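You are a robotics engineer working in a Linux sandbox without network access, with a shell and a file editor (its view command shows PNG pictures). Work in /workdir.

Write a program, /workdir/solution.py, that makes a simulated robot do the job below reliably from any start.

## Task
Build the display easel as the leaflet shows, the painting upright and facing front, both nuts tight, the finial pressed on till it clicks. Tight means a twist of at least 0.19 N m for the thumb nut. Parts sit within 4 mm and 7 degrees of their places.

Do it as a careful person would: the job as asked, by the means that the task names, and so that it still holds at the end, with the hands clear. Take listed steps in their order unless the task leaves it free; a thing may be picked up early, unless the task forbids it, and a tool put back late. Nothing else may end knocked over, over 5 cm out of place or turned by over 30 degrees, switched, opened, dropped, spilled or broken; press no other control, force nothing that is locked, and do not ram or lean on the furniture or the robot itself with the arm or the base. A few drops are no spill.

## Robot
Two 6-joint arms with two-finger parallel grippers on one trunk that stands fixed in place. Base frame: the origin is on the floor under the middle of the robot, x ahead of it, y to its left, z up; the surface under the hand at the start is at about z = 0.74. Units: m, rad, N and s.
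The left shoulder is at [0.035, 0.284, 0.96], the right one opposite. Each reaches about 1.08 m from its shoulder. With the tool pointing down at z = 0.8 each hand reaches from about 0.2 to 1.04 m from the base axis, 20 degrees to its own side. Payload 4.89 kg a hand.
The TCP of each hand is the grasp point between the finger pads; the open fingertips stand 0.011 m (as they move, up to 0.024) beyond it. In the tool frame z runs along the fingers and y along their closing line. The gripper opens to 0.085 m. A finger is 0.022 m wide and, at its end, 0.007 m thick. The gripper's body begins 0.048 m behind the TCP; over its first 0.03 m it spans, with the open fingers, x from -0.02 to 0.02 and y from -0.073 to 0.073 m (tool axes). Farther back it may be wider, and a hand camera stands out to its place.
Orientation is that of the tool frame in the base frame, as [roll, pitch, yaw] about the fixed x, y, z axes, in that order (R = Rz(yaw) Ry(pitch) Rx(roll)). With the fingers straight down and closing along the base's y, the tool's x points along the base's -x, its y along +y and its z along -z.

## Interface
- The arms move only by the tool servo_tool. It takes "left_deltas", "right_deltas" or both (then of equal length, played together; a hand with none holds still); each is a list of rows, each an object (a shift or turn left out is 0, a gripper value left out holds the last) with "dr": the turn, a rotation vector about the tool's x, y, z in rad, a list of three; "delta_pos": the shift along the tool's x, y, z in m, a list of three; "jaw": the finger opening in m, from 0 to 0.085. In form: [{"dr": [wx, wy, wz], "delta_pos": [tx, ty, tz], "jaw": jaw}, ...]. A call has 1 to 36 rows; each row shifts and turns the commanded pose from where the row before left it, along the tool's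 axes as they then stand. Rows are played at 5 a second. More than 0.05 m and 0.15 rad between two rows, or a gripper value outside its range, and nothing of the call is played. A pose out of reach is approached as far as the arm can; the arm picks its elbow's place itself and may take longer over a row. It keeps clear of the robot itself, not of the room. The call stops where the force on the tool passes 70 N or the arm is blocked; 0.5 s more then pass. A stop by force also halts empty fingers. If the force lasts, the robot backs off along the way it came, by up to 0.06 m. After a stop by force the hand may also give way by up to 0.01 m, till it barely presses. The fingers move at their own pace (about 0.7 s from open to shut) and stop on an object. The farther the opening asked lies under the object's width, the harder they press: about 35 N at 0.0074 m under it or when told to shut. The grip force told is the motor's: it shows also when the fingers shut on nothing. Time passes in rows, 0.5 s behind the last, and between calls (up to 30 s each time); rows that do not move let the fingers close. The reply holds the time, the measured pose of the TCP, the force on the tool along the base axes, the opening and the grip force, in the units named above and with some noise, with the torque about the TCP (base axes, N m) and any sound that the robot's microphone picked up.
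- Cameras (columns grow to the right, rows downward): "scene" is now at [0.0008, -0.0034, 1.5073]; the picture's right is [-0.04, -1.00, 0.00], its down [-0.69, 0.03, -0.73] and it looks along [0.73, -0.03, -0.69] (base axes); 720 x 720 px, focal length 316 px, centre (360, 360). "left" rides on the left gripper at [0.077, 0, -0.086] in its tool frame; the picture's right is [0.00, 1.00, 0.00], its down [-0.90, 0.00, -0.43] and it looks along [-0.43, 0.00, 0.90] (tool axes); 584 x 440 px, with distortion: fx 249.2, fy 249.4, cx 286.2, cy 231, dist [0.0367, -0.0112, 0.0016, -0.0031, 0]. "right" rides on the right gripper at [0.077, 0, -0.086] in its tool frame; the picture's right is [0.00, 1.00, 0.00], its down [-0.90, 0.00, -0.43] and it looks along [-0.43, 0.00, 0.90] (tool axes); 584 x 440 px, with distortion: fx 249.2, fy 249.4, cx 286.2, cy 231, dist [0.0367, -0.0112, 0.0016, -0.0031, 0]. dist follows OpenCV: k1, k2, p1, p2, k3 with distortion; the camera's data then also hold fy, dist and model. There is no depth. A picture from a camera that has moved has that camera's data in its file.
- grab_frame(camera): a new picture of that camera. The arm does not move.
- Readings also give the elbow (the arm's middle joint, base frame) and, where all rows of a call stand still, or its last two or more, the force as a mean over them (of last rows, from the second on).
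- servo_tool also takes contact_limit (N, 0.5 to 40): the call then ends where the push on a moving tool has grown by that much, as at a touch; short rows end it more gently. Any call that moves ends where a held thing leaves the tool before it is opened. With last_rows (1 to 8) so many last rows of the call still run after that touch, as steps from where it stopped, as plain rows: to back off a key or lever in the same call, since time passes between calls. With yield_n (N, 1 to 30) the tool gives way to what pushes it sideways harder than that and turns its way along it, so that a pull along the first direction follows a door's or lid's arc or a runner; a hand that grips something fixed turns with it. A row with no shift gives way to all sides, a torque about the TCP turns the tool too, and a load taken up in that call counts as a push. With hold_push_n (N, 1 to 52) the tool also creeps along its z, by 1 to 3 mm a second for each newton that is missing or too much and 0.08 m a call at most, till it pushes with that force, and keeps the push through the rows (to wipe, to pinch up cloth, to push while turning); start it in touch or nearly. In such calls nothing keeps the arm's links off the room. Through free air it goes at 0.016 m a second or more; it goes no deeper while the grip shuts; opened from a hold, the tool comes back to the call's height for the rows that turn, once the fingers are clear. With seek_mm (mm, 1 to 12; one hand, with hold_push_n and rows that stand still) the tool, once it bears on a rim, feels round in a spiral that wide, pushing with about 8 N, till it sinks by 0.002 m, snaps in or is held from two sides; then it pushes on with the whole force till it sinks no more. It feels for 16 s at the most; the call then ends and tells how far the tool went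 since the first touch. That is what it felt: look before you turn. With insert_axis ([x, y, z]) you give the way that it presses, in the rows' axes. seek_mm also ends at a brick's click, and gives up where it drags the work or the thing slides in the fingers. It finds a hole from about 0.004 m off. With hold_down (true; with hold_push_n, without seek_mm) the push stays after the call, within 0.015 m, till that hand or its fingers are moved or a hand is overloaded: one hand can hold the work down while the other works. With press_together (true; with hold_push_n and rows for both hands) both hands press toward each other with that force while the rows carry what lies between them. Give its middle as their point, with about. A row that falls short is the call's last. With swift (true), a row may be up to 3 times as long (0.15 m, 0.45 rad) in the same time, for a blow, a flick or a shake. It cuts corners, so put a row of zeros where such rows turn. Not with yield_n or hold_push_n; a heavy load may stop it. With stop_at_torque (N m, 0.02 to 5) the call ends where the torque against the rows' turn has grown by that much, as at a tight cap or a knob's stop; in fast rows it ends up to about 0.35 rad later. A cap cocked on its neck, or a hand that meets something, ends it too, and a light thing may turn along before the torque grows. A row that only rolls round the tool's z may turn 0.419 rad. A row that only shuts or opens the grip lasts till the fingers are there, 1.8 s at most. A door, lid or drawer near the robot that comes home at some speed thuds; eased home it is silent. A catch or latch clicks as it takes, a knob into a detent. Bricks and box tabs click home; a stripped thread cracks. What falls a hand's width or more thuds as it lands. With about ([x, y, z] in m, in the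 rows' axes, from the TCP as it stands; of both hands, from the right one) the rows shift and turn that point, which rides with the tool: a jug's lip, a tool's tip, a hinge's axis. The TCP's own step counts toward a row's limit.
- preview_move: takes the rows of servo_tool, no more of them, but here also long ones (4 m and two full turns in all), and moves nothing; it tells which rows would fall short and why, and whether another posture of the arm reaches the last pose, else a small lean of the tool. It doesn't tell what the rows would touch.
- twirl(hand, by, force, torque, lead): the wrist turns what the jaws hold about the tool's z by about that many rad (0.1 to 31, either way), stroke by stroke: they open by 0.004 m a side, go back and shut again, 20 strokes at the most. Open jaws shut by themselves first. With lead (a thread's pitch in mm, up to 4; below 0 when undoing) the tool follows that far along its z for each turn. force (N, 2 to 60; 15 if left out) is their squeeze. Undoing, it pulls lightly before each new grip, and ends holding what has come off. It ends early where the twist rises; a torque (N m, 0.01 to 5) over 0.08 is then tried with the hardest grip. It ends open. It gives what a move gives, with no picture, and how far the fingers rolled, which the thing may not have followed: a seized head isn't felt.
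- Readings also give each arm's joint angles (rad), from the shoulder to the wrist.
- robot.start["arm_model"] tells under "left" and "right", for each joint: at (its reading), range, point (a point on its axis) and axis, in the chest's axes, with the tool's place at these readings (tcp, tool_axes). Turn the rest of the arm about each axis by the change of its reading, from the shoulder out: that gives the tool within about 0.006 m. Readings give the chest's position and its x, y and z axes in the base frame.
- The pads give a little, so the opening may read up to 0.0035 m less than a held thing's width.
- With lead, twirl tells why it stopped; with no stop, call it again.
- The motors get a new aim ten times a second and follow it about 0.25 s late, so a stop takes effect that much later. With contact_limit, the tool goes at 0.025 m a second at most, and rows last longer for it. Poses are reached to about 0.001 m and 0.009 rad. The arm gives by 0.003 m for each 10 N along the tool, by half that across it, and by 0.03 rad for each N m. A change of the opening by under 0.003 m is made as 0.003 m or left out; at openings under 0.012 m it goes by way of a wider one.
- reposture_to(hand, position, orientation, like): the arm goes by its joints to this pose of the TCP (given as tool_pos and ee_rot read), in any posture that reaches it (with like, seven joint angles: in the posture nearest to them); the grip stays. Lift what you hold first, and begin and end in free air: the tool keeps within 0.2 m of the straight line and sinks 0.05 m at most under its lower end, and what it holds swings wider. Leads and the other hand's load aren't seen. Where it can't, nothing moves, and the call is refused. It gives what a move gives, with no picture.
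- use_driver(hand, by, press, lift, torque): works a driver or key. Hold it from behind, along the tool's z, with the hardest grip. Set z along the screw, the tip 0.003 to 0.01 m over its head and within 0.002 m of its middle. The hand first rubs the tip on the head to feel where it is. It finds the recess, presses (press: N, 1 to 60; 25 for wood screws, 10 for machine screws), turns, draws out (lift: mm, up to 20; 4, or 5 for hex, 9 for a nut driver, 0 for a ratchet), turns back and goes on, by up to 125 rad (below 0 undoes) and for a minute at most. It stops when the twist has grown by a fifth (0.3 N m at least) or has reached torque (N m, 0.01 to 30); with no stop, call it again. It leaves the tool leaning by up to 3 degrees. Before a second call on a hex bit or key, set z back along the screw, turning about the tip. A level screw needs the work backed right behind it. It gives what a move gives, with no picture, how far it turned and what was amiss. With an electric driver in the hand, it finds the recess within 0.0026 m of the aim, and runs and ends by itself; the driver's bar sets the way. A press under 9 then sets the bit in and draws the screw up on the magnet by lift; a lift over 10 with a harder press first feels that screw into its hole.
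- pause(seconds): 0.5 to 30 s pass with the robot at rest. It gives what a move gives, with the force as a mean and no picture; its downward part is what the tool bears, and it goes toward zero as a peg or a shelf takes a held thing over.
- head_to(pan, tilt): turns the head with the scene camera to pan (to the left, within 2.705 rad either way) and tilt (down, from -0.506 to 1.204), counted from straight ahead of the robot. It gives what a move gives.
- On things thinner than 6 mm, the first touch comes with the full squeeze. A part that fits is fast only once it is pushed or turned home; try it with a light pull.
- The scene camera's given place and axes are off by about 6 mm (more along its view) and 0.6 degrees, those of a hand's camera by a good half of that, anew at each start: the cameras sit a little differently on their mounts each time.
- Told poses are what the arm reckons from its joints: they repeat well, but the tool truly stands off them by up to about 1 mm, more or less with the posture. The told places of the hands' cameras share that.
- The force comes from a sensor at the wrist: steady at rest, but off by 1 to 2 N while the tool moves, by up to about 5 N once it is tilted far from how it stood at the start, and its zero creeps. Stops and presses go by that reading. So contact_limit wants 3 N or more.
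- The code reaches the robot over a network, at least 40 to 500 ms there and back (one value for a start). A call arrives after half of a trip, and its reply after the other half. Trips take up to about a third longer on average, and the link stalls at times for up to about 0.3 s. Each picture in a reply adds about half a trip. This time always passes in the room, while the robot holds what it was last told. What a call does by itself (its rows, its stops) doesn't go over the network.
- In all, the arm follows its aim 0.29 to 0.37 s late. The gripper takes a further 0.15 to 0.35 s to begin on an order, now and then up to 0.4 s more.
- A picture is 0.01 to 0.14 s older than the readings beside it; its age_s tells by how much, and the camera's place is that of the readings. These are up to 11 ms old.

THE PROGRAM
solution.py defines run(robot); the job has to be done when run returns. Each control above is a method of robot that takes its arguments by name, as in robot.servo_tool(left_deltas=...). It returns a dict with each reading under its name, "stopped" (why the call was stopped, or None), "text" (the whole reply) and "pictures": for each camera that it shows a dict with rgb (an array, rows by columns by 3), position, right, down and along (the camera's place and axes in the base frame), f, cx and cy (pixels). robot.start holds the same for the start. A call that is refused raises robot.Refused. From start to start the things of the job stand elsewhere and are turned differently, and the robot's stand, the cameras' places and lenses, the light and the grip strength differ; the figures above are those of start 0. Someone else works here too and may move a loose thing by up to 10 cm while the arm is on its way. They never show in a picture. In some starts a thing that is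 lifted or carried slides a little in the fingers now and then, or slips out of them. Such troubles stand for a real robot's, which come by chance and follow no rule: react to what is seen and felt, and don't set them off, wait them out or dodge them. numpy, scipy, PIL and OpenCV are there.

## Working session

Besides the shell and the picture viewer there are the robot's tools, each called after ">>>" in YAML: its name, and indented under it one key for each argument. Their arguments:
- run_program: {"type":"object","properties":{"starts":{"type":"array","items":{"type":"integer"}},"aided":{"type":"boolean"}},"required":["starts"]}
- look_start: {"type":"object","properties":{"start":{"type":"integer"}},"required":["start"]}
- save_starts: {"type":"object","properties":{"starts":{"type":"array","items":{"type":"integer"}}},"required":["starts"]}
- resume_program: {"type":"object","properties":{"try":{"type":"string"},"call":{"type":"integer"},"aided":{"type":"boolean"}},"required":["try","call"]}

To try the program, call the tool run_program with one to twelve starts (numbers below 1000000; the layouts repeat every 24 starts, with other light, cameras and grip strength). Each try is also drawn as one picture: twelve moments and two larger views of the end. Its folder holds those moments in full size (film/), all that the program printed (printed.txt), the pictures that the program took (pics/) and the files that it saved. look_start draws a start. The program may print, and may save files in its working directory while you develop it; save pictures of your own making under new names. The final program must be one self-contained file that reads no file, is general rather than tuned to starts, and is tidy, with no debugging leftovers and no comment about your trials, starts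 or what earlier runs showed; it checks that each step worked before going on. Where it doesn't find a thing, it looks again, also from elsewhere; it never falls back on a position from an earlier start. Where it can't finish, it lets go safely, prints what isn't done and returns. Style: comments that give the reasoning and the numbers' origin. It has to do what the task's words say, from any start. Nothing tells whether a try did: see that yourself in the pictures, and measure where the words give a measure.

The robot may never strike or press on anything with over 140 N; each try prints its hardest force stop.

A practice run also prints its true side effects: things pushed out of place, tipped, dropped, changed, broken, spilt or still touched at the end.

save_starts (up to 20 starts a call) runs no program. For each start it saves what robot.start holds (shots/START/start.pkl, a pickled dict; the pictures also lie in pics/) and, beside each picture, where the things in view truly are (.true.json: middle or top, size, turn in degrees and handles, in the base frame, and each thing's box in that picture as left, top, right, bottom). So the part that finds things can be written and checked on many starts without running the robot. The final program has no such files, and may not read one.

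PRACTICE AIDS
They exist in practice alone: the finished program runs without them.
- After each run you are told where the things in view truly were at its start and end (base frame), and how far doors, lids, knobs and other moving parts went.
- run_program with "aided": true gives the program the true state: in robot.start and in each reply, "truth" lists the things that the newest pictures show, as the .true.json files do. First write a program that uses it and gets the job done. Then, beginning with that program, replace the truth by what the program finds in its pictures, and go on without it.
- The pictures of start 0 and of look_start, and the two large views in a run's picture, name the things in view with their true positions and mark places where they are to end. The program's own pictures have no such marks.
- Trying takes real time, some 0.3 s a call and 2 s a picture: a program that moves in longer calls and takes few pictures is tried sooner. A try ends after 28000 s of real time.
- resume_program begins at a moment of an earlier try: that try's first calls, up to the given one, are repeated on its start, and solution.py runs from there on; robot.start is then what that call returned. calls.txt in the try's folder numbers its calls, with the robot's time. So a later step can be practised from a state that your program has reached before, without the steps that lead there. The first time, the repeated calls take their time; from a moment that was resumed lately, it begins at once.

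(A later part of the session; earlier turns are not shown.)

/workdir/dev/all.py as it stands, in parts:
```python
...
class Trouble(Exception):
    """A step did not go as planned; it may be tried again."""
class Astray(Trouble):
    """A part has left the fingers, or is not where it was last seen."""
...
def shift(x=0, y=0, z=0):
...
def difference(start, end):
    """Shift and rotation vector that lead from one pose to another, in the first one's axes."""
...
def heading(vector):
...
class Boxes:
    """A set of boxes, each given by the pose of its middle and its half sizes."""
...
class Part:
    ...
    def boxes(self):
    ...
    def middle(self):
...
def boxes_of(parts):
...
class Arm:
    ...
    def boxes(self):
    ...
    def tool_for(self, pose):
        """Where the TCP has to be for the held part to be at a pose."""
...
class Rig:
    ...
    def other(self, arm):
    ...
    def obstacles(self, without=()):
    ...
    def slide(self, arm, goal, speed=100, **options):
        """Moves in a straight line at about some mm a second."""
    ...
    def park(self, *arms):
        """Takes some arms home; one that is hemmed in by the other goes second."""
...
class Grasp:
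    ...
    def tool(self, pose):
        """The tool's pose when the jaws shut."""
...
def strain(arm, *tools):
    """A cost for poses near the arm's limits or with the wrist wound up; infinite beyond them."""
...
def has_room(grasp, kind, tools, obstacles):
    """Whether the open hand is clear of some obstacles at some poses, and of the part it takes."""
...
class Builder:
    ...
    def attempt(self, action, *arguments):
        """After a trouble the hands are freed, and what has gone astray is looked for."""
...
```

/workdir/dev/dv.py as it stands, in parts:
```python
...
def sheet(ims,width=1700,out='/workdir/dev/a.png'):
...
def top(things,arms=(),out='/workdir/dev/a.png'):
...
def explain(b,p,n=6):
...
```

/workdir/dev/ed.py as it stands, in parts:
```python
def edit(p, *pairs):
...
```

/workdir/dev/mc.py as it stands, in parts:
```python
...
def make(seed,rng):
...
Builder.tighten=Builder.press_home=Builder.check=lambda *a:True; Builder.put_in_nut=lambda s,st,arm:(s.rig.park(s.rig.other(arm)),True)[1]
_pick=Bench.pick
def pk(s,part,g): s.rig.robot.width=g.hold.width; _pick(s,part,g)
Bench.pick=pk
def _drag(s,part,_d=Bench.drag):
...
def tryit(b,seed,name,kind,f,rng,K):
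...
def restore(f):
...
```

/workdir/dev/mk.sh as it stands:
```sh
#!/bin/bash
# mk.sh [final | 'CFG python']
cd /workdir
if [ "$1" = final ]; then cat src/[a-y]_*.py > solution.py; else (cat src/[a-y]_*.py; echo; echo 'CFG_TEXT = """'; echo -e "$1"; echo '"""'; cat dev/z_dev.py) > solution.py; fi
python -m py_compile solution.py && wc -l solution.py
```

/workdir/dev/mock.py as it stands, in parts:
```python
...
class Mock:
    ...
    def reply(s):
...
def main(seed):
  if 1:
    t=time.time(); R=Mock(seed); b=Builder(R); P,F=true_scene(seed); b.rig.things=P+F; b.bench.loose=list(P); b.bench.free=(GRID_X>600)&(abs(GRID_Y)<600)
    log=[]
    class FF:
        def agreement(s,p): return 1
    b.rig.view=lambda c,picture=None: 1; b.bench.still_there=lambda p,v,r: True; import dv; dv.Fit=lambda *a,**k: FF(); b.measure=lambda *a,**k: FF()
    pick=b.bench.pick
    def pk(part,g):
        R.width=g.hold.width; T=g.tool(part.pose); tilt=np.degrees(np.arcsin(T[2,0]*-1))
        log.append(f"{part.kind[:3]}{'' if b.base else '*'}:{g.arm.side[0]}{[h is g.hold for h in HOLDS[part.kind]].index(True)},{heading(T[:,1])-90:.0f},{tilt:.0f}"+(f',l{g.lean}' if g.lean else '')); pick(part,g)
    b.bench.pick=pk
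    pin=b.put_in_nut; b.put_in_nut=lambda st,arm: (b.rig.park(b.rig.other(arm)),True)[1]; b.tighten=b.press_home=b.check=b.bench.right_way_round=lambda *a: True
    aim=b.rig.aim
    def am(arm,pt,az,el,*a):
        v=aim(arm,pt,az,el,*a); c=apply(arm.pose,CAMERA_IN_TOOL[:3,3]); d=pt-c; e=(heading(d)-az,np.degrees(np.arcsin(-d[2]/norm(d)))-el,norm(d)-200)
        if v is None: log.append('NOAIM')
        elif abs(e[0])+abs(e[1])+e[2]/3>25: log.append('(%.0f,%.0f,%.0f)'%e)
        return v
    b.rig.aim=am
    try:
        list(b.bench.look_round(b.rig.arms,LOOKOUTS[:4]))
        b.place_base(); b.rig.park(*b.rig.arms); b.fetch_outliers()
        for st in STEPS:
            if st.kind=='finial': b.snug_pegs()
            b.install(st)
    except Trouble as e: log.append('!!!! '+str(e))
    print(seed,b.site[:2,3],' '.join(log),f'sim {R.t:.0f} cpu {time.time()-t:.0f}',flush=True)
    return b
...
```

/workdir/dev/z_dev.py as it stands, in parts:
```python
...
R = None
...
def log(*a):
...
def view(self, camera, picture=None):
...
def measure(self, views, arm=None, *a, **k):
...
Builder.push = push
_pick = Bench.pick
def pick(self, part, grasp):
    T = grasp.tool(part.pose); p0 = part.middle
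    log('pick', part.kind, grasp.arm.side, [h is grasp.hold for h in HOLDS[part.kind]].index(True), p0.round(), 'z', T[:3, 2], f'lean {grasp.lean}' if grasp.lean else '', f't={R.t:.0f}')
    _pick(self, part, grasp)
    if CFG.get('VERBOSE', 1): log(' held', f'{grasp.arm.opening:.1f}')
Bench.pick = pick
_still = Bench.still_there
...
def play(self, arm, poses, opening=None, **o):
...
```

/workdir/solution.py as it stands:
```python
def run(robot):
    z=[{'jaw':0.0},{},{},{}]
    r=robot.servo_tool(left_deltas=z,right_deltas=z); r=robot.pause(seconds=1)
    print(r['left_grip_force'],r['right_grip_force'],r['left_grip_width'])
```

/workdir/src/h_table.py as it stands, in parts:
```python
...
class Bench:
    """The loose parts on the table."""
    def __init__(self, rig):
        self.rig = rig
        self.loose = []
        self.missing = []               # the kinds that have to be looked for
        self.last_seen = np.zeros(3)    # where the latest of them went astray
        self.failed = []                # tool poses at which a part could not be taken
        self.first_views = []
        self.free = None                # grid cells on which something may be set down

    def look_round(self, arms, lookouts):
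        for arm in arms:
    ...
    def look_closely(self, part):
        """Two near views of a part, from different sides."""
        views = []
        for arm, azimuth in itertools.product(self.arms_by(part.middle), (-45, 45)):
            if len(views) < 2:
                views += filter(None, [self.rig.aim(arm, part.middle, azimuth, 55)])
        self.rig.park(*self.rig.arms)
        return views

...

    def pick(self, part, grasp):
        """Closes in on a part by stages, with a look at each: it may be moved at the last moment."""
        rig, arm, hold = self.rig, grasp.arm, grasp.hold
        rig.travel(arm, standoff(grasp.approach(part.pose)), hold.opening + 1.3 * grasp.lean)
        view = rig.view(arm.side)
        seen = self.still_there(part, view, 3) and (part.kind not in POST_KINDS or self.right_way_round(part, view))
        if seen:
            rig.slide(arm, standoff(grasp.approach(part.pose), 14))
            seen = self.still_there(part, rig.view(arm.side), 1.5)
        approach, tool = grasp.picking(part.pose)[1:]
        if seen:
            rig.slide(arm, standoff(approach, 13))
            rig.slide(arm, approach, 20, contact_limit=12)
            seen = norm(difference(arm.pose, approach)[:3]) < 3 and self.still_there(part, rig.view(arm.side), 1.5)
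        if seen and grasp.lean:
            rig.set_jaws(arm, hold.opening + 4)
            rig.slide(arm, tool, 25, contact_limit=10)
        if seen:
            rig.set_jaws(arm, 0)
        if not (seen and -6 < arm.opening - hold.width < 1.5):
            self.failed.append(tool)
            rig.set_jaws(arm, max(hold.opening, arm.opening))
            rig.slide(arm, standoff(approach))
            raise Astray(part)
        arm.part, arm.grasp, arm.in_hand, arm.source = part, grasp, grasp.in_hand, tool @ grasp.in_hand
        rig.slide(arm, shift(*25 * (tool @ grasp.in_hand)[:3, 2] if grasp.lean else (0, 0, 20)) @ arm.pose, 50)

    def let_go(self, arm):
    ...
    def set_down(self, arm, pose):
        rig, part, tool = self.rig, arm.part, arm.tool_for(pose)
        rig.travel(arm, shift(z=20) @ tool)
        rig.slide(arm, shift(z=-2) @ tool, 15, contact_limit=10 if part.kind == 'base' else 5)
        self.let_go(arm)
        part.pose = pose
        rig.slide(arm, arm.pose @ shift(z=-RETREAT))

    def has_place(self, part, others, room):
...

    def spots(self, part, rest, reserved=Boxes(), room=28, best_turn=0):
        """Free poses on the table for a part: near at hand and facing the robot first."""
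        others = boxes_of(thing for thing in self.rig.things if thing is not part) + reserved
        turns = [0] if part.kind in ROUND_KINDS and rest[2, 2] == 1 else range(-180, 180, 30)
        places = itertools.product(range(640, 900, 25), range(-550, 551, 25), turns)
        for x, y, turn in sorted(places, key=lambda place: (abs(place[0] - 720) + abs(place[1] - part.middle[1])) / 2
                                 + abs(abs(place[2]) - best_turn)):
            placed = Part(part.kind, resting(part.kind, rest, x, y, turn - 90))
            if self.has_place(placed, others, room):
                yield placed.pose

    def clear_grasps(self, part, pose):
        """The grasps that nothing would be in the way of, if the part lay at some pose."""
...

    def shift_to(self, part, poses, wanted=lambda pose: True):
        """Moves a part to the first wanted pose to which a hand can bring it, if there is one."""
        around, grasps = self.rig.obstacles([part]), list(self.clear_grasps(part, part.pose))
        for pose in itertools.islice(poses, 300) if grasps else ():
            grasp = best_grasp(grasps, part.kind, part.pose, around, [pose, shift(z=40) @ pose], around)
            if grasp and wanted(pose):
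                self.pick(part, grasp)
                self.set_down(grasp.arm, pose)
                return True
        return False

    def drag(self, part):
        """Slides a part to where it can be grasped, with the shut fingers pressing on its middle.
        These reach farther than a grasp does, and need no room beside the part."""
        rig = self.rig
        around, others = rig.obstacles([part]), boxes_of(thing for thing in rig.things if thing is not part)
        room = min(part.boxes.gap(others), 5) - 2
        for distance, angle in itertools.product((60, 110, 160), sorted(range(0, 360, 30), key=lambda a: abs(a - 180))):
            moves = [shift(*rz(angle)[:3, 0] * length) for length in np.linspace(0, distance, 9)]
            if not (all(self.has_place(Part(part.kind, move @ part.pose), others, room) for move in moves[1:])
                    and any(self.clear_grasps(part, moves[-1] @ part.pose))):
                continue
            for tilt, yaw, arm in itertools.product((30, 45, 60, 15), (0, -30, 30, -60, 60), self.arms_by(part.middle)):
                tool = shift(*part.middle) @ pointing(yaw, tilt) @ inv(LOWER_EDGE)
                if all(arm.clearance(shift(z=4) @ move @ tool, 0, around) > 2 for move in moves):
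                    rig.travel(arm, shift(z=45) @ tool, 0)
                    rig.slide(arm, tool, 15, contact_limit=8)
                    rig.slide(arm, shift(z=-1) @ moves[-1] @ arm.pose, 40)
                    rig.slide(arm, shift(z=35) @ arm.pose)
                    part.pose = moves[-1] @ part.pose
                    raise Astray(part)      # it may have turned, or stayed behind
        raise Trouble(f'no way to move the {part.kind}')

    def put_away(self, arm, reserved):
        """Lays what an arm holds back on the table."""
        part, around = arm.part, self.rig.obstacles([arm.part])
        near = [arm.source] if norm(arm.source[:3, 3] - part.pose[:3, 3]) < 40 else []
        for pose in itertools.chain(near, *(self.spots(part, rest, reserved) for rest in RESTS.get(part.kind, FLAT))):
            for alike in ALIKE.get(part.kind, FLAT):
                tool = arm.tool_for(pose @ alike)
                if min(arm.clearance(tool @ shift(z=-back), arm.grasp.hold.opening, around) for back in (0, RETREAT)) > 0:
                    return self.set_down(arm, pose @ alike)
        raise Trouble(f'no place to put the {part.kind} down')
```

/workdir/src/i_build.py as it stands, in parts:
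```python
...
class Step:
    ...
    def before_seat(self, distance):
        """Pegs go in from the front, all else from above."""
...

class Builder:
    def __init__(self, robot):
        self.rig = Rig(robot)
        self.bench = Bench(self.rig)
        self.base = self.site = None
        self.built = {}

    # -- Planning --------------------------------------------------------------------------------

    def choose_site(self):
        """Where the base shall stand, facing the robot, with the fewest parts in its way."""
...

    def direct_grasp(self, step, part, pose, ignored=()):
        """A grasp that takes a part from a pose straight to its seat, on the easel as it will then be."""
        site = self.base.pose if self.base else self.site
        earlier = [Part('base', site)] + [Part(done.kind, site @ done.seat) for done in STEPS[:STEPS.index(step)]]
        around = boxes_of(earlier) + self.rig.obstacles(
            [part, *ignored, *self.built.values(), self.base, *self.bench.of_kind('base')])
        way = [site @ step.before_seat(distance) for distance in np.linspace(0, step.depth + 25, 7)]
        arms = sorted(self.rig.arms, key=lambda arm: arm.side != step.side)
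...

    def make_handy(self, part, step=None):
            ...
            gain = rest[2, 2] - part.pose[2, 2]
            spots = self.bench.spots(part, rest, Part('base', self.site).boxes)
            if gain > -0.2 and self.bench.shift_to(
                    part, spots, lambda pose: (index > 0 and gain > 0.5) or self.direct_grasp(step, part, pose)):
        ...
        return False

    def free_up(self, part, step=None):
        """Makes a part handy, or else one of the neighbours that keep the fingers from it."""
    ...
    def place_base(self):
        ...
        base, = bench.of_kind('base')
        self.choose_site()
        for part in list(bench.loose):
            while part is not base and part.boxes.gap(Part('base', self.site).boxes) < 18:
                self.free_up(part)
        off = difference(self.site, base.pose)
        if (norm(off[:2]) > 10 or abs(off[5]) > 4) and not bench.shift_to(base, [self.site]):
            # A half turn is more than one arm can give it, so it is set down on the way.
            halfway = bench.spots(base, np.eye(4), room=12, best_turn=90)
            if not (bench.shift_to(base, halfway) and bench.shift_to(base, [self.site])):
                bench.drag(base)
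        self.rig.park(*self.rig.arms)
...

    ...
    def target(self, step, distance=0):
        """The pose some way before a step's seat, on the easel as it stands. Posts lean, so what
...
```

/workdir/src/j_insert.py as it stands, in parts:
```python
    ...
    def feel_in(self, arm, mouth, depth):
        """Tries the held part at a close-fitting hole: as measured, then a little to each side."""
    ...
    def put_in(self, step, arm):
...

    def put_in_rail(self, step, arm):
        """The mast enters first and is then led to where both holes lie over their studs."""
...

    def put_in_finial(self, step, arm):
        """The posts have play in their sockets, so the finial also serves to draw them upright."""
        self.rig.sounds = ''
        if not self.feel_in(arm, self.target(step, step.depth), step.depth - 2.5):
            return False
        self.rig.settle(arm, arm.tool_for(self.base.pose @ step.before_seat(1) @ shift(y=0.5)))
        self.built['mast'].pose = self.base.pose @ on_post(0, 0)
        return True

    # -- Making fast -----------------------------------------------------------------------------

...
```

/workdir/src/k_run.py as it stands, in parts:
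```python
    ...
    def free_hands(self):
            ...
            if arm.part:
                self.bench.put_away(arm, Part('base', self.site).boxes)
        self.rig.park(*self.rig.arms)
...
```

```bash
cd /workdir/dev; export OMP_NUM_THREADS=1 OPENBLAS_NUM_THREADS=1; python - <<'E'
from ed import edit
edit('/workdir/src/h_table.py',
("    def pick(self, part, grasp):\n","    def take_hold(self, part, grasp):\n"),
("""        rig.slide(arm, shift(*25 * (tool @ grasp.in_hand)[:3, 2] if grasp.lean else (0, 0, 20)) @ arm.pose, 50)
""","""
    def pick(self, part, grasp):
        \"\"\"A painting that was tipped is drawn out of its holder along its own height.\"\"\"
        self.take_hold(part, grasp)
        arm = grasp.arm
        self.rig.slide(arm, shift(*25 * arm.source[:3, 2] if grasp.lean else (0, 0, 20)) @ arm.pose, 50)
"""),
("contact_limit=10 if part.kind == 'base' else 5)","contact_limit=5)"),
("    def spots(self, part, rest, reserved=Boxes(), room=28, best_turn=0):","    def spots(self, part, rest):"),
("if thing is not part) + reserved\n","if thing is not part) + self.reserved\n"),
("""key=lambda place: (abs(place[0] - 720) + abs(place[1] - part.middle[1])) / 2
                                 + abs(abs(place[2]) - best_turn)):""","""key=lambda place: (abs(place[0] - 720) + abs(place[1] - part.middle[1])) / 2
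                                 + abs(place[2])):"""),
("            if self.has_place(placed, others, room):\n                yield","            if self.has_place(placed, others, 28):      # room for a finger\n                yield"),
("    def shift_to(self, part, poses, wanted=lambda pose: True):","    def shift_to(self, part, poses, wanted):"),
("    def put_away(self, arm, reserved):","    def put_away(self, arm):"),
("self.spots(part, rest, reserved) for","self.spots(part, rest) for"),
("        self.free = None                # grid cells on which something may be set down\n","        self.free = None                # grid cells on which something may be set down\n        self.reserved = Boxes()         # but for the room that the base needs on its way\n"),
("    def drag(self, part):",'''    def slide_base(self, base, way):
        """The base can only be gripped 54 mm off its middle, where its 7 N would twist it out of a
        weak grip. So it stays on the table. A half turn may take more than one grasp."""
        rig = self.rig

        def stretch(grasp):
            around = rig.obstacles([base]) + rig.other(grasp.arm).boxes()
            for count, pose in enumerate(way):
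                tools = grasp.tool(pose), grasp.tool(pose) @ shift(z=-RETREAT)
                if not (np.isfinite(strain(grasp.arm, *tools)) and has_room(grasp, 'base', tools, around)):
                    return way[:count]
            return way

        while way:
            rig.park(*rig.arms)
            grasp = max(self.clear_grasps(base, base.pose), key=lambda g: (len(stretch(g)), -g.cost), default=None)
            poses = grasp and stretch(grasp)
            if not poses:
                raise Trouble('no way to move the base')
            arm = grasp.arm
            self.take_hold(base, grasp)
            arrived = rig.play(arm, [arm.tool_for(shift(z=1) @ pose) for pose in poses])
            self.let_go(arm)
            rig.slide(arm, arm.pose @ shift(z=-RETREAT))
            if not arrived:
                raise Astray(base)
            base.pose, way = poses[-1], way[len(poses):]

    def drag(self, part):'''),
)
edit('/workdir/src/i_build.py',
("class Builder:",'''def sliding(start, pivot, turn, end):
    """The base's poses, a row apart, as it slides to a pivot, turns there, and slides on."""
    yaw = heading(start[:, 0])
    stops = np.array([[*start[:2, 3], yaw], [*pivot, yaw], [*pivot, yaw + turn], [*end[:2, 3], yaw + turn]])
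    return [shift(x, y, TABLE) @ rz(angle) for first, last in itertools.pairwise(stops)
            for x, y, angle in np.linspace(first, last, int(norm((last - first) / (8, 8, 3))) + 2)[1:]]


class Builder:'''),
("    def direct_grasp(self",'''    def in_the_way(self, base, swept):
        """The things that the base would come closer to on its way, or hem in at its site."""
        return [thing for thing in self.rig.things if thing is not base and (
            thing.boxes.gap(swept, 12) < min(12, thing.boxes.gap(base.boxes) - 2)
            or thing.boxes.gap(Part('base', self.site).boxes) < 18)]

    def choose_way(self, base):
        """The way to the site that asks for the fewest parts to be moved, and none that has to stay."""
        def cost(way):
            things = self.in_the_way(base, boxes_of(Part('base', pose) for pose in way[::-3]))
            return sum(1 if thing in self.bench.loose and thing.kind not in STANDS else 100 for thing in things), len(way)

        turn = difference(base.pose, self.site)[5]
        turns = [turn, turn - 360 * np.sign(turn)][:1 + (abs(turn) > 150)]
        pivots = itertools.product(range(680, 921, 30), range(-120, 121, 30))
        return min((sliding(base.pose, *choice, self.site) for choice in itertools.product(pivots, turns)), key=cost)

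    def direct_grasp(self'''),
("            spots = self.bench.spots(part, rest, Part('base', self.site).boxes)\n","            spots = self.bench.spots(part, rest)\n"),
(("        self.choose_site()\n        for part in list","        self.rig.park(*self.rig.arms)\n        views = [self.rig.aim(arm, base.middle"),'''        self.choose_site()
        way = self.choose_way(base)
        bench.reserved = boxes_of(Part('base', pose) for pose in way[::-3])
        while blocking := self.in_the_way(base, bench.reserved):
            if blocking[0] not in bench.loose:
                raise Trouble('no way to move the base')
            self.free_up(blocking[0])
        bench.slide_base(base, way)
        bench.reserved = Boxes()
'''),
)
edit('/workdir/src/k_run.py',("self.bench.put_away(arm, Part('base', self.site).boxes)","self.bench.put_away(arm)"))
edit('/workdir/src/j_insert.py',
(("    def put_in_finial(self","        self.built['mast'].pose"),'''    def put_in_finial(self, step, arm):
        """The posts have a degree of play, and the painting tips them forward. So the finial also
        serves to lean them back once. That puts their feet against the sockets' front walls, and
        they then come to rest upright."""
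        self.rig.sounds = ''
        if not self.feel_in(arm, self.target(step, step.depth), step.depth - 2.5):
            return False
        for back in (4.5, 0.5):
            self.rig.slide(arm, arm.tool_for(self.base.pose @ step.before_seat(1) @ shift(y=back)), 8)
'''),
("    def put_in_rail(self",'''    def put_in_painting(self, step, arm):
        """Held off its middle, it can droop on the way. So it is centred once it stands on the ledge."""
        if not self.put_in(step, arm):
            return False
        self.measure([self.rig.view('left'), self.rig.view('right')], arm, 0.6)
        aside = difference(self.target(step), arm.part.pose)[0]
        self.rig.slide(arm, shift(*-aside * self.base.pose[:3, 0]) @ arm.pose, 10)
        return True

    def put_in_rail(self'''))
edit('/workdir/dev/z_dev.py',("_pick = Bench.pick","_pick = Bench.take_hold"),("Bench.pick = pick","Bench.take_hold = pick"),("log(' held', f'{grasp.arm.opening:.1f}')","log(' held', f'{grasp.arm.opening:.1f}', R.reply[grasp.arm.side + '_grip_force'], 'N')"))
edit('/workdir/dev/mock.py',("    pick=b.bench.pick\n","    pick=b.bench.take_hold\n"),("    b.bench.pick=pk","    b.bench.take_hold=pk"))
edit('/workdir/dev/mc.py',("_pick=Bench.pick","_pick=Bench.take_hold"),("Bench.pick=pk","Bench.take_hold=pk"))
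E
(timeout 570 python mock.py 0 1 2 3 4 5 6 7 8 9 10 11 > o1.txt 2>&1 & timeout 570 python mock.py 12 13 14 15 16 17 18 19 20 21 22 23 > o2.txt 2>&1; wait); cat o1.txt o2.txt | sed 's/ upr:l0[^ ]* mas:.*sim/ ... sim/' | cut -c1-250; grep -c '!!!!' o1.txt o2.txt
```

```text
0 [720. -20.] bas*:l0,13,35 ... sim 664 cpu 23
1 [710.  20.] bas*:l0,-30,35 upr:l0,1,6 cla:l2,-9,40 ... sim 703 cpu 27
2 [690. -10.] rai*:r0,88,0 bas*:r0,-25,35 upr:l0,11,12 ... sim 721 cpu 28
3 [700.   0.] bas*:r0,60,35 upr:l0,-3,0 ... sim 713 cpu 29
4 [710.  20.] upr*:l0,-8,-12 bas*:l0,20,35 ... sim 687 cpu 26
5 [690. -10.] upr*:l0,3,-12 cla*:r0,-192,10 bas*:r0,-48,35 ... sim 728 cpu 29
6 [690. -10.] bas*:r0,-21,35 ... sim 668 cpu 24
7 [710.  20.] bas*:l0,-3,35 upr:l0,-9,0 ... sim 682 cpu 24
8 [710.  20.] bas*:l0,78,35 ... sim 659 cpu 24
9 [710.  20.] led*:r1,-86,0 bas*:l0,-88,35 ... sim 682 cpu 26
10 [710.  20.] cla*:r0,18,10 bas*:l0,-3,35 upr:l0,-31,0 ... sim 709 cpu 30
11 [720.  40.] cla*:r0,-240,10 bas*:l0,-6,35 upr:l0,13,12 ... sim 714 cpu 31
12 [720.  40.] bas*:l0,-2,35 ... sim 672 cpu 23
13 [710.  20.] bas*:r0,-258,35 ... sim 639 cpu 21
14 [720.  60.] cla*:l0,38,10 bas*:l0,7,35 ... sim 684 cpu 34
15 [710.  20.] rai*:r1,87,0 bas*:r0,86,35 bas*:l0,-66,35 ... sim 708 cpu 28
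16 [710.  20.] cla*:r0,87,10 bas*:r0,-5,35 led:r0,-7,10 ... sim 695 cpu 26
17 [710.  20.] upr*:l0,1,-12 bas*:r0,-86,35 nut:l1,2,15 ... sim 704 cpu 31
18 [710.  20.] bas*:l0,-88,35 bas*:r0,75,35 upr:l0,-3,6 cla:r0,-183,-35 ... sim 731 cpu 28
19 [690. -10.] upr*:l0,-4,-6 cla*:r0,-194,10 bas*:l0,-83,35 ... sim 701 cpu 29
20 [700.  10.] led*:r1,82,0 bas*:l0,-3,35 mas:l0,3,6 nut:l1,-4,30 ... sim 723 cpu 27
21 [720.  40.] cla*:l0,-137,10 bas*:r0,0,35 mas:l0,12,6 ... sim 696 cpu 27
22 [710.  20.] upr*:l0,0,-12 upr*:l0,2,-12 bas*:l0,-1,35 ... sim 709 cpu 33
23 [710.  20.] upr*:l0,23,-6 led*:r1,-79,0 bas*:r0,0,35 ... sim 717 cpu 30
o1.txt:0
o2.txt:0
```

```bash
cd /workdir/dev; export OMP_NUM_THREADS=1 OPENBLAS_NUM_THREADS=1; cat > mb.py <<'E'
from mc import *
for seed in range(int(sys.argv[1]),24,2):
    rng=np.random.default_rng(seed); b=make(seed,rng); b.rig.park(*b.rig.arms)
    tryit(b,seed,'base','base',lambda c:c.attempt(c.place_base),rng,3)
E
(timeout 570 python mb.py 0 > o1.txt 2>&1 & timeout 570 python mb.py 1 > o2.txt 2>&1; wait); cat o1.txt o2.txt | grep -v "^ok" | uniq | head -30; cat o1.txt o2.txt | grep -c ^ok; cd ..; dev/mk.sh "RESUME=('026_start39','snug_pegs')"
```

```text
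Trouble: no way to move the base
FAIL 3 base 0 [ 930. -107.  756.] -120 too many attempts have failed 3s
Trouble: no way to move the base
FAIL 19 base 0 [942. -60. 756.] -83 too many attempts have failed 8s
70
2132 solution.py
```

>>> resume_program:
  try: "026_start39"
  call: 625
  aided: true

```text
start 39: the program ran to its end; ended at 1592 s after 58 calls; force stops 0; side effects: none; picture: runs/029_start39/film.png
truly, at the start (base frame, m): easel base middle [0.898, 0.029, 0.756], turned 86.0 degrees; easel upright middle [0.799, 0.196, 0.747], turned -91.0 degrees; easel upright middle [0.832, 0.248, 0.747], turned -96.0 degrees; easel mast middle [0.741, 0.308, 0.747], turned -90.0 degrees; ledge peg middle [0.893, -0.344, 0.751], turned -65.0 degrees; ledge peg middle [0.914, -0.387, 0.751], turned -65.0 degrees; easel ledge middle [0.719, -0.347, 0.751], turned 41.0 degrees; lighthouse painting middle [1.011, -0.232, 0.797], turned -91.0 degrees; canvas clamp middle [0.9, -0.173, 0.752], turned 38.0 degrees; easel top rail middle [0.677, -0.031, 0.746], turned 87.0 degrees; thumb nut middle [0.721, 0.365, 0.747], turned 53.0 degrees; thumb nut middle [0.776, 0.373, 0.747], turned -118.0 degrees; mast finial middle [0.953, 0.395, 0.754], turned -123.0 degrees
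truly, at the end (base frame, m): easel base middle [0.711, 0.021, 0.756], turned -91.0 degrees; easel upright middle [0.734, -0.064, 0.858], turned -91.0 degrees; easel upright middle [0.736, 0.106, 0.858], turned -91.0 degrees; easel mast middle [0.735, 0.021, 0.867], turned -91.0 degrees; ledge peg middle [0.709, -0.063, 0.798], turned -92.0 degrees; ledge peg middle [0.71, 0.106, 0.798], turned -91.0 degrees; easel ledge middle [0.722, 0.021, 0.815], turned -91.0 degrees; lighthouse painting middle [0.713, 0.022, 0.865], turned -91.0 degrees; canvas clamp middle [0.725, 0.021, 0.92], turned -91.0 degrees; easel top rail middle [0.735, 0.02, 0.951], turned 90.0 degrees; thumb nut middle [0.734, -0.064, 0.964], turned 108.0 degrees; thumb nut middle [0.736, 0.106, 0.964], turned -48.0 degrees; mast finial middle [0.734, 0.021, 0.99], turned 149.0 degrees; peg rest middle [0.899, -0.364, 0.745], turned -66.0 degrees
[683] FINAL leftupright[0,-1,0]t0y0 mast[0,-1,0]t0y0 rightupright[0,-1,0]t0y0 rightpeg[-1,-1,-2]t94y-1 leftpeg[0,-3,-2]t94y0 ledge[0,-1,-1]t2y0 painting[-1,-2,1]t83y0 clamp[0,-1,2]t2y0 rail[1,-1,-1]t0y1 leftnut[0,-1,-1]t0 rightnut[0,-1,-1]t0 finial[0,-2,-1]t0
[683] end t=1592 cpu=6
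```

```bash
cd /workdir/dev; export OMP_NUM_THREADS=1 OPENBLAS_NUM_THREADS=1; cat > t.py <<'E'
from mc import *
ims=[]
for f in ('3_base_0','19_base_0'):
    b,p,_=restore(f); b.choose_site(); way=b.choose_way(p); B=boxes_of(Part('base',q) for q in way[::-3])
    print([(t.kind,round(t.boxes.gap(B)),round(t.boxes.gap(p.boxes))) for t in b.in_the_way(p,B)]); explain(b,p,3)
    top(b.rig.things,[B]); ims.append(cv2.resize(cv2.imread('a.png'),None,fx=.55,fy=.55,interpolation=cv2.INTER_AREA))
sheet(ims,1700)
E
python t.py
```

```text
[]
base [ 929.92 -107.21  756.  ] heading -120.0 reach 6 room 0
   right 0 [ 0.28  0.5  -0.82] ['m39 fing 5 painting, body 25 painting, link 60 clamp', 'm35 fing -8 painting, body 11 painting, link 60 clamp']
   right 0 [ 0.28  0.5  -0.82] ['m39 fing 5 painting, body 25 painting, link 60 clamp', 'm35 fing -8 painting, body 11 painting, link 60 clamp']
   right 0 [ 0.38  0.67 -0.64] ['m35 fing -10 painting, body 21 painting, link 60 clamp', 'm36 fing -16 painting, body 11 painting, link 60 clamp']
[('upright', -14, 14), ('clamp', -24, 60)]
base [942.25 -59.64 756.  ] heading -83.0 reach 0 room 0
```

View /workdir/dev/a.png

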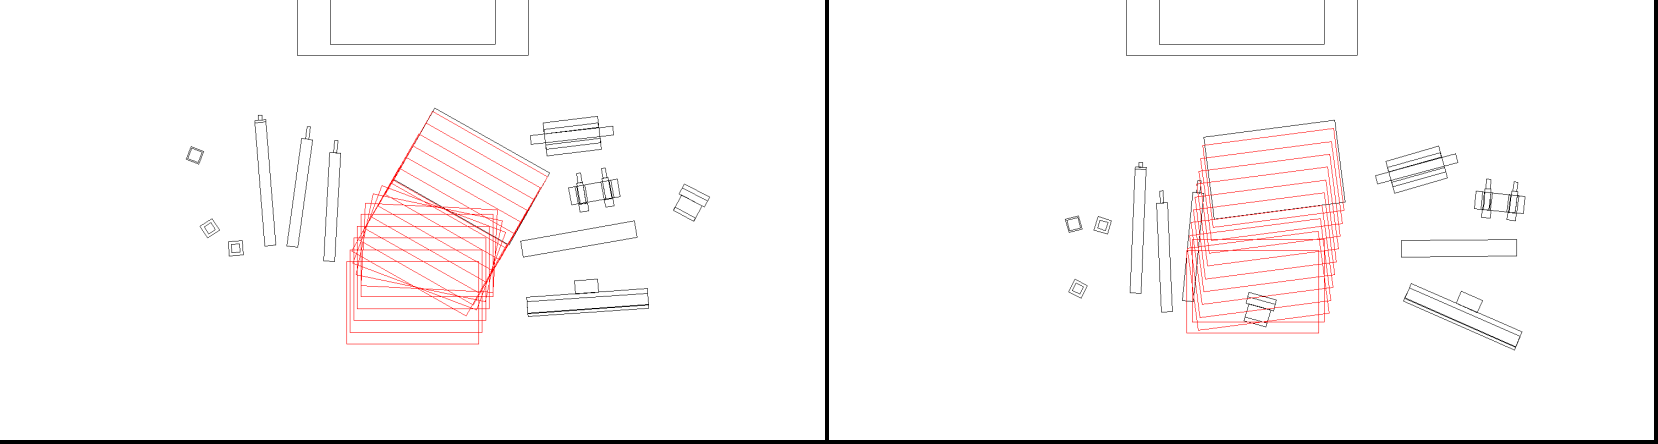

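```bash
cd /workdir; ls; wc -l src/*; cat dev/mk.sh
```

```text
__pycache__
dev
pics
runs
shots
solution.py
src
src_024
start0
   254 src/a_geometry.py
    70 src/b_parts.py
    96 src/c_arm.py
   193 src/d_vision.py
   194 src/e_find.py
   232 src/f_motion.py
   151 src/g_grasp.py
   311 src/h_table.py
   213 src/i_build.py
   212 src/j_insert.py
    48 src/k_run.py
  1974 total
#!/bin/bash
# mk.sh [final | 'CFG python']
cd /workdir
if [ "$1" = final ]; then cat src/[a-y]_*.py > solution.py; else (cat src/[a-y]_*.py; echo; echo 'CFG_TEXT = """'; echo -e "$1"; echo '"""'; cat dev/z_dev.py) > solution.py; fi
python -m py_compile solution.py && wc -l solution.py
```

```bash
cd /workdir; cat src/h_table.py
```

```text
# ------------------------------------------------------------------------------------------------
# Work on the table: finding things, picking them up, and making room
# ------------------------------------------------------------------------------------------------

WOODEN = ['base', 'ledge', 'rail', 'upright', 'upright', 'mast']
SMALL = ['clamp', 'painting', 'peg', 'peg', 'finial', 'nut', 'nut']
# The agreement is 0.5 to 0.8 for a thing rightly placed, and mostly under 0.35 if not. Shadow can
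# halve it, so less is asked of a thing that is expected than of one that is searched for.
SURE, LIKELY, FAINT = 0.42, 0.25, 0.15
MOUNT_SPREAD = (3, 3, 4.5, 0.3, 0.3, 0.3)       # of a hand camera, a good half of the scene camera's

# Where the hands look at the table from: x, y to the hand's own side, z, yaw toward that side,
# tilt. The first four cover what is in reach, with turns that show how each camera is mounted.
LOOKOUTS = [(800, 360, 1040, 0, -8), (840, 180, 1000, -80, 0), (830, 290, 980, 40, 5),
            (880, 330, 1000, 0, 20), (700, 480, 1000, 60, 0), (680, 200, 1000, -30, -5)]


class Bench:
    """The loose parts on the table."""

    def __init__(self, rig):
        self.rig = rig
        self.loose = []
        self.missing = []               # the kinds that have to be looked for
        self.last_seen = np.zeros(3)    # where the latest of them went astray
        self.failed = []                # tool poses at which a part could not be taken
        self.first_views = []
        self.free = None                # grid cells on which something may be set down
        self.reserved = Boxes()         # but for the room that the base needs on its way

    def look_round(self, arms, lookouts):
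        for arm in arms:
            for x, y, z, yaw, tilt in lookouts:
                for rise in (0, 70):
                    pose = shift(x - rise, arm.sign * (y + rise), z + rise) @ pointing(arm.sign * yaw, tilt)
                    if arm.clearance(pose, FULL_OPEN, self.rig.obstacles()) > 20:
                        self.rig.travel(arm, pose, FULL_OPEN)
                        yield self.rig.view(arm.side)
                        break
            self.rig.park(arm)

    def survey(self):
        rig = self.rig
        self.first_views = [rig.view(camera, picture) for camera, picture in rig.robot.start['pictures'].items()]
        self.first_views += self.look_round(rig.arms, LOOKOUTS[:4])
        self.calibrate(self.first_views)
        table = TableMap(self.first_views)
        for kind in WOODEN + SMALL:
            if kind == SMALL[0]:
                rig.things += filter(None, [table.find_leaflet(rig.things)])    # whose drawings could mislead
            part = table.find(kind, rig.things)
            if part and table.agreement(part, rig.things) > SURE:
                self.add(part)
            else:
                self.missing.append(kind)

    def calibrate(self, views):
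        """The cameras sit some mm off their told places. Seen from several sides, the long wooden
        parts tell by how much. Each view is first free to find the right edges by itself; the
        views of one camera are then made to share one correction."""
        before = {view.camera: (view, view.pose) for view in views}
        mounts = [Freedom([view for view in views if view.camera == camera],
                          np.array(MOUNT_SPREAD) * (2 if camera == 'scene' else 1)) for camera in before]
        for _ in range(3):
            table, parts = TableMap(views), []
            for kind in WOODEN:
                parts += filter(None, [table.find(kind, parts)])
            singles = [Freedom([view], MOUNT_SPREAD) for view in views]
            freedoms = singles + [lying(part) for part in parts] + mounts
            Fit(views, parts, freedoms)
            for _ in range(2):
                for single in singles:
                    single.narrow(6)
                fit = Fit(views, parts, freedoms, search=False)
            if all(fit.agreement(part) > SURE + 0.1 for part in parts):
                break
        for camera, (view, pose) in before.items():
            self.rig.mounts[camera] = self.rig.mounts[camera] @ inv(pose) @ view.pose

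    def map_table(self):
        """Notes where things may be set down, and the stands under the painting and the pegs,
        which have to stay where they are."""
        painting, = self.of_kind('painting')
        if painting.pose[0, 1] < 0:
            painting.pose = painting.pose @ rz(180)
        guesses = {'holder': [painting.pose],
                   'rest': [peg.pose @ shift(x, -22) for peg in self.of_kind('peg') for x in (-24, 24)]}
        for kind, poses in guesses.items():
            stands = [Part(kind, shift(*pose[:2, 3], TABLE) @ rz(heading(pose[:, 0]))) for pose in poses]
            self.rig.things.append(max(stands, key=lambda stand: Fit(
                self.first_views, [stand], [lying(stand, 1)], self.rig.things).agreement(stand)))
        bare = TableMap(self.first_views).bare | covered(self.loose, margin=15)
        self.free = cv2.morphologyEx(bare.astype(np.uint8), cv2.MORPH_CLOSE, np.ones((7, 7), np.uint8)) > 0

    def of_kind(self, kind):
        return [part for part in self.loose if part.kind == kind]

    def add(self, part):
        self.rig.things.append(part)
        self.loose.append(part)

    def lose(self, part):
        self.rig.things.remove(part)
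        self.loose.remove(part)
        self.missing.append(part.kind)
        self.last_seen = part.middle

    def arms_by(self, point):
        """Both arms, the nearer one first."""
        return self.rig.arms if point[1] > 0 else self.rig.arms[::-1]

    def look_closely(self, part):
        """Two near views of a part, from different sides."""
        views = []
        for arm, azimuth in itertools.product(self.arms_by(part.middle), (-45, 45)):
            if len(views) < 2:
                views += filter(None, [self.rig.aim(arm, part.middle, azimuth, 55)])
        self.rig.park(*self.rig.arms)
        return views

    def look_for(self, kind):
        """Looks from more and more places, and closely at what seems to be the part. Returns it,
        with the map that shows it."""
        rig, views, suspects = self.rig, [], []
        tall = [thing for thing in rig.things if thing.middle[2] > TABLE + 40]
        for lookouts, arm in itertools.product((LOOKOUTS[:3], LOOKOUTS[3:]), self.arms_by(self.last_seen)):
            views += [*self.look_round([arm], lookouts), rig.view('scene')]
            for _ in range(3):
                table = TableMap(views, tall)
                part = table.find(kind, rig.things, fallen=True)
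                if not part or any(norm(part.middle - suspect.middle) < 50 for suspect in suspects):
                    if part and table.agreement(part, rig.things) > SURE:
                        return part, table
                    break
                suspects.append(part)
                views += self.look_closely(part)
        raise Trouble(f'the {kind} is nowhere to be seen')

    def search(self):
        """Finds the missing parts, and measures afresh the neighbours that they may have struck."""
        while self.missing:
            part, table = self.look_for(self.missing[0])
            self.missing.pop(0)
            neighbours = [other for other in self.loose if other.boxes.gap(part.boxes) < 40]
            self.add(part)
            for other in neighbours:
                if table.agreement(other, self.rig.things, 2) < LIKELY:
                    self.lose(other)

    def still_there(self, part, view, reach):
        """Measures a part afresh in a close view; it may have moved by about the reach. The hand's
        shadow weakens the edges: weak ones move nothing, and the colour has to bear them out."""
        trial = Part(part.kind, part.pose)
        others = [thing for thing in self.rig.things if thing is not part]
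        agreement = Fit([view], [trial], [lying(trial, reach)], others).agreement(trial)
        if agreement < FAINT or norm(trial.middle - part.middle) > 3 * reach:
            return False
        if agreement > LIKELY:
            part.pose = trial.pose
        return part.kind == 'painting' or view.filled(trial) > 0.9

    def right_way_round(self, post, view):
        """Seen from afar, a post looks much alike end for end."""
        others = [thing for thing in self.rig.things if thing is not post]
        trials = [Part(post.kind, post.pose @ shift(*post.shape.middle) @ rx(turn) @ shift(*-post.shape.middle))
                  for turn in (0, 180)]
        as_known, reversed_ = (Fit([view], [trial], [lying(trial, 3)], others).agreement(trial) for trial in trials)
        return as_known > reversed_ - 0.15

    def grasps(self, arms, kind, pose):
        """The grasps within reach, but for any like one that has failed."""
        return [grasp for grasp in grasps_at(arms, kind, pose)
                if all(norm(difference(grasp.tool(pose), tool)) > 12 for tool in self.failed)]

    def take_hold(self, part, grasp):
        """Closes in on a part by stages, with a look at each: it may be moved at the last moment."""
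        rig, arm, hold = self.rig, grasp.arm, grasp.hold
        rig.travel(arm, standoff(grasp.approach(part.pose)), hold.opening + 1.3 * grasp.lean)
        view = rig.view(arm.side)
        seen = self.still_there(part, view, 3) and (part.kind not in POST_KINDS or self.right_way_round(part, view))
        if seen:
            rig.slide(arm, standoff(grasp.approach(part.pose), 14))
            seen = self.still_there(part, rig.view(arm.side), 1.5)
        approach, tool = grasp.picking(part.pose)[1:]
        if seen:
            rig.slide(arm, standoff(approach, 13))
            rig.slide(arm, approach, 20, contact_limit=12)
            seen = norm(difference(arm.pose, approach)[:3]) < 3 and self.still_there(part, rig.view(arm.side), 1.5)
        if seen and grasp.lean:
            rig.set_jaws(arm, hold.opening + 4)
            rig.slide(arm, tool, 25, contact_limit=10)
        if seen:
            rig.set_jaws(arm, 0)
        if not (seen and -6 < arm.opening - hold.width < 1.5):
            self.failed.append(tool)
            rig.set_jaws(arm, max(hold.opening, arm.opening))
            rig.slide(arm, standoff(approach))
            raise Astray(part)
        arm.part, arm.grasp, arm.in_hand, arm.source = part, grasp, grasp.in_hand, tool @ grasp.in_hand

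    def pick(self, part, grasp):
        """A painting that was tipped is drawn out of its holder along its own height."""
        self.take_hold(part, grasp)
        arm = grasp.arm
        self.rig.slide(arm, shift(*25 * arm.source[:3, 2] if grasp.lean else (0, 0, 20)) @ arm.pose, 50)

    def let_go(self, arm):
        arm.part = None
        self.rig.set_jaws(arm, arm.grasp.hold.opening)

    def set_down(self, arm, pose):
        rig, part, tool = self.rig, arm.part, arm.tool_for(pose)
        rig.travel(arm, shift(z=20) @ tool)
        rig.slide(arm, shift(z=-2) @ tool, 15, contact_limit=5)
        self.let_go(arm)
        part.pose = pose
        rig.slide(arm, arm.pose @ shift(z=-RETREAT))

    def has_place(self, part, others, room):
        return part.boxes.gap(others) > room and self.free[covered([part], margin=12)].all()

    def spots(self, part, rest):
        """Free poses on the table for a part: near at hand and facing the robot first."""
        others = boxes_of(thing for thing in self.rig.things if thing is not part) + self.reserved
        turns = [0] if part.kind in ROUND_KINDS and rest[2, 2] == 1 else range(-180, 180, 30)
        places = itertools.product(range(640, 900, 25), range(-550, 551, 25), turns)
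        for x, y, turn in sorted(places, key=lambda place: (abs(place[0] - 720) + abs(place[1] - part.middle[1])) / 2
                                 + abs(place[2])):
            placed = Part(part.kind, resting(part.kind, rest, x, y, turn - 90))
            if self.has_place(placed, others, 28):      # room for a finger
                yield placed.pose

    def clear_grasps(self, part, pose):
        """The grasps that nothing would be in the way of, if the part lay at some pose."""
        around = self.rig.obstacles([part])
        return (grasp for grasp in self.grasps(self.arms_by(part.middle), part.kind, pose)
                if has_room(grasp, part.kind, grasp.picking(pose), around))

    def shift_to(self, part, poses, wanted):
        """Moves a part to the first wanted pose to which a hand can bring it, if there is one."""
        around, grasps = self.rig.obstacles([part]), list(self.clear_grasps(part, part.pose))
        for pose in itertools.islice(poses, 300) if grasps else ():
            grasp = best_grasp(grasps, part.kind, part.pose, around, [pose, shift(z=40) @ pose], around)
            if grasp and wanted(pose):
                self.pick(part, grasp)
                self.set_down(grasp.arm, pose)
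                return True
        return False

    def slide_base(self, base, way):
        """The base can only be gripped 54 mm off its middle, where its 7 N would twist it out of a
        weak grip. So it stays on the table. A half turn may take more than one grasp."""
        rig = self.rig

        def stretch(grasp):
            around = rig.obstacles([base]) + rig.other(grasp.arm).boxes()
            for count, pose in enumerate(way):
                tools = grasp.tool(pose), grasp.tool(pose) @ shift(z=-RETREAT)
                if not (np.isfinite(strain(grasp.arm, *tools)) and has_room(grasp, 'base', tools, around)):
                    return way[:count]
            return way

        while way:
            rig.park(*rig.arms)
            grasp = max(self.clear_grasps(base, base.pose), key=lambda g: (len(stretch(g)), -g.cost), default=None)
            poses = grasp and stretch(grasp)
            if not poses:
                raise Trouble('no way to move the base')
            arm = grasp.arm
            self.take_hold(base, grasp)
            arrived = rig.play(arm, [arm.tool_for(shift(z=1) @ pose) for pose in poses])
            self.let_go(arm)
            rig.slide(arm, arm.pose @ shift(z=-RETREAT))
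            if not arrived:
                raise Astray(base)
            base.pose, way = poses[-1], way[len(poses):]

    def drag(self, part):
        """Slides a part to where it can be grasped, with the shut fingers pressing on its middle.
        These reach farther than a grasp does, and need no room beside the part."""
        rig = self.rig
        around, others = rig.obstacles([part]), boxes_of(thing for thing in rig.things if thing is not part)
        room = min(part.boxes.gap(others), 5) - 2
        for distance, angle in itertools.product((60, 110, 160), sorted(range(0, 360, 30), key=lambda a: abs(a - 180))):
            moves = [shift(*rz(angle)[:3, 0] * length) for length in np.linspace(0, distance, 9)]
            if not (all(self.has_place(Part(part.kind, move @ part.pose), others, room) for move in moves[1:])
                    and any(self.clear_grasps(part, moves[-1] @ part.pose))):
                continue
            for tilt, yaw, arm in itertools.product((30, 45, 60, 15), (0, -30, 30, -60, 60), self.arms_by(part.middle)):
                tool = shift(*part.middle) @ pointing(yaw, tilt) @ inv(LOWER_EDGE)
                if all(arm.clearance(shift(z=4) @ move @ tool, 0, around) > 2 for move in moves):
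                    rig.travel(arm, shift(z=45) @ tool, 0)
                    rig.slide(arm, tool, 15, contact_limit=8)
                    rig.slide(arm, shift(z=-1) @ moves[-1] @ arm.pose, 40)
                    rig.slide(arm, shift(z=35) @ arm.pose)
                    part.pose = moves[-1] @ part.pose
                    raise Astray(part)      # it may have turned, or stayed behind
        raise Trouble(f'no way to move the {part.kind}')

    def put_away(self, arm):
        """Lays what an arm holds back on the table."""
        part, around = arm.part, self.rig.obstacles([arm.part])
        near = [arm.source] if norm(arm.source[:3, 3] - part.pose[:3, 3]) < 40 else []
        for pose in itertools.chain(near, *(self.spots(part, rest) for rest in RESTS.get(part.kind, FLAT))):
            for alike in ALIKE.get(part.kind, FLAT):
                tool = arm.tool_for(pose @ alike)
                if min(arm.clearance(tool @ shift(z=-back), arm.grasp.hold.opening, around) for back in (0, RETREAT)) > 0:
                    return self.set_down(arm, pose @ alike)
        raise Trouble(f'no place to put the {part.kind} down')
```

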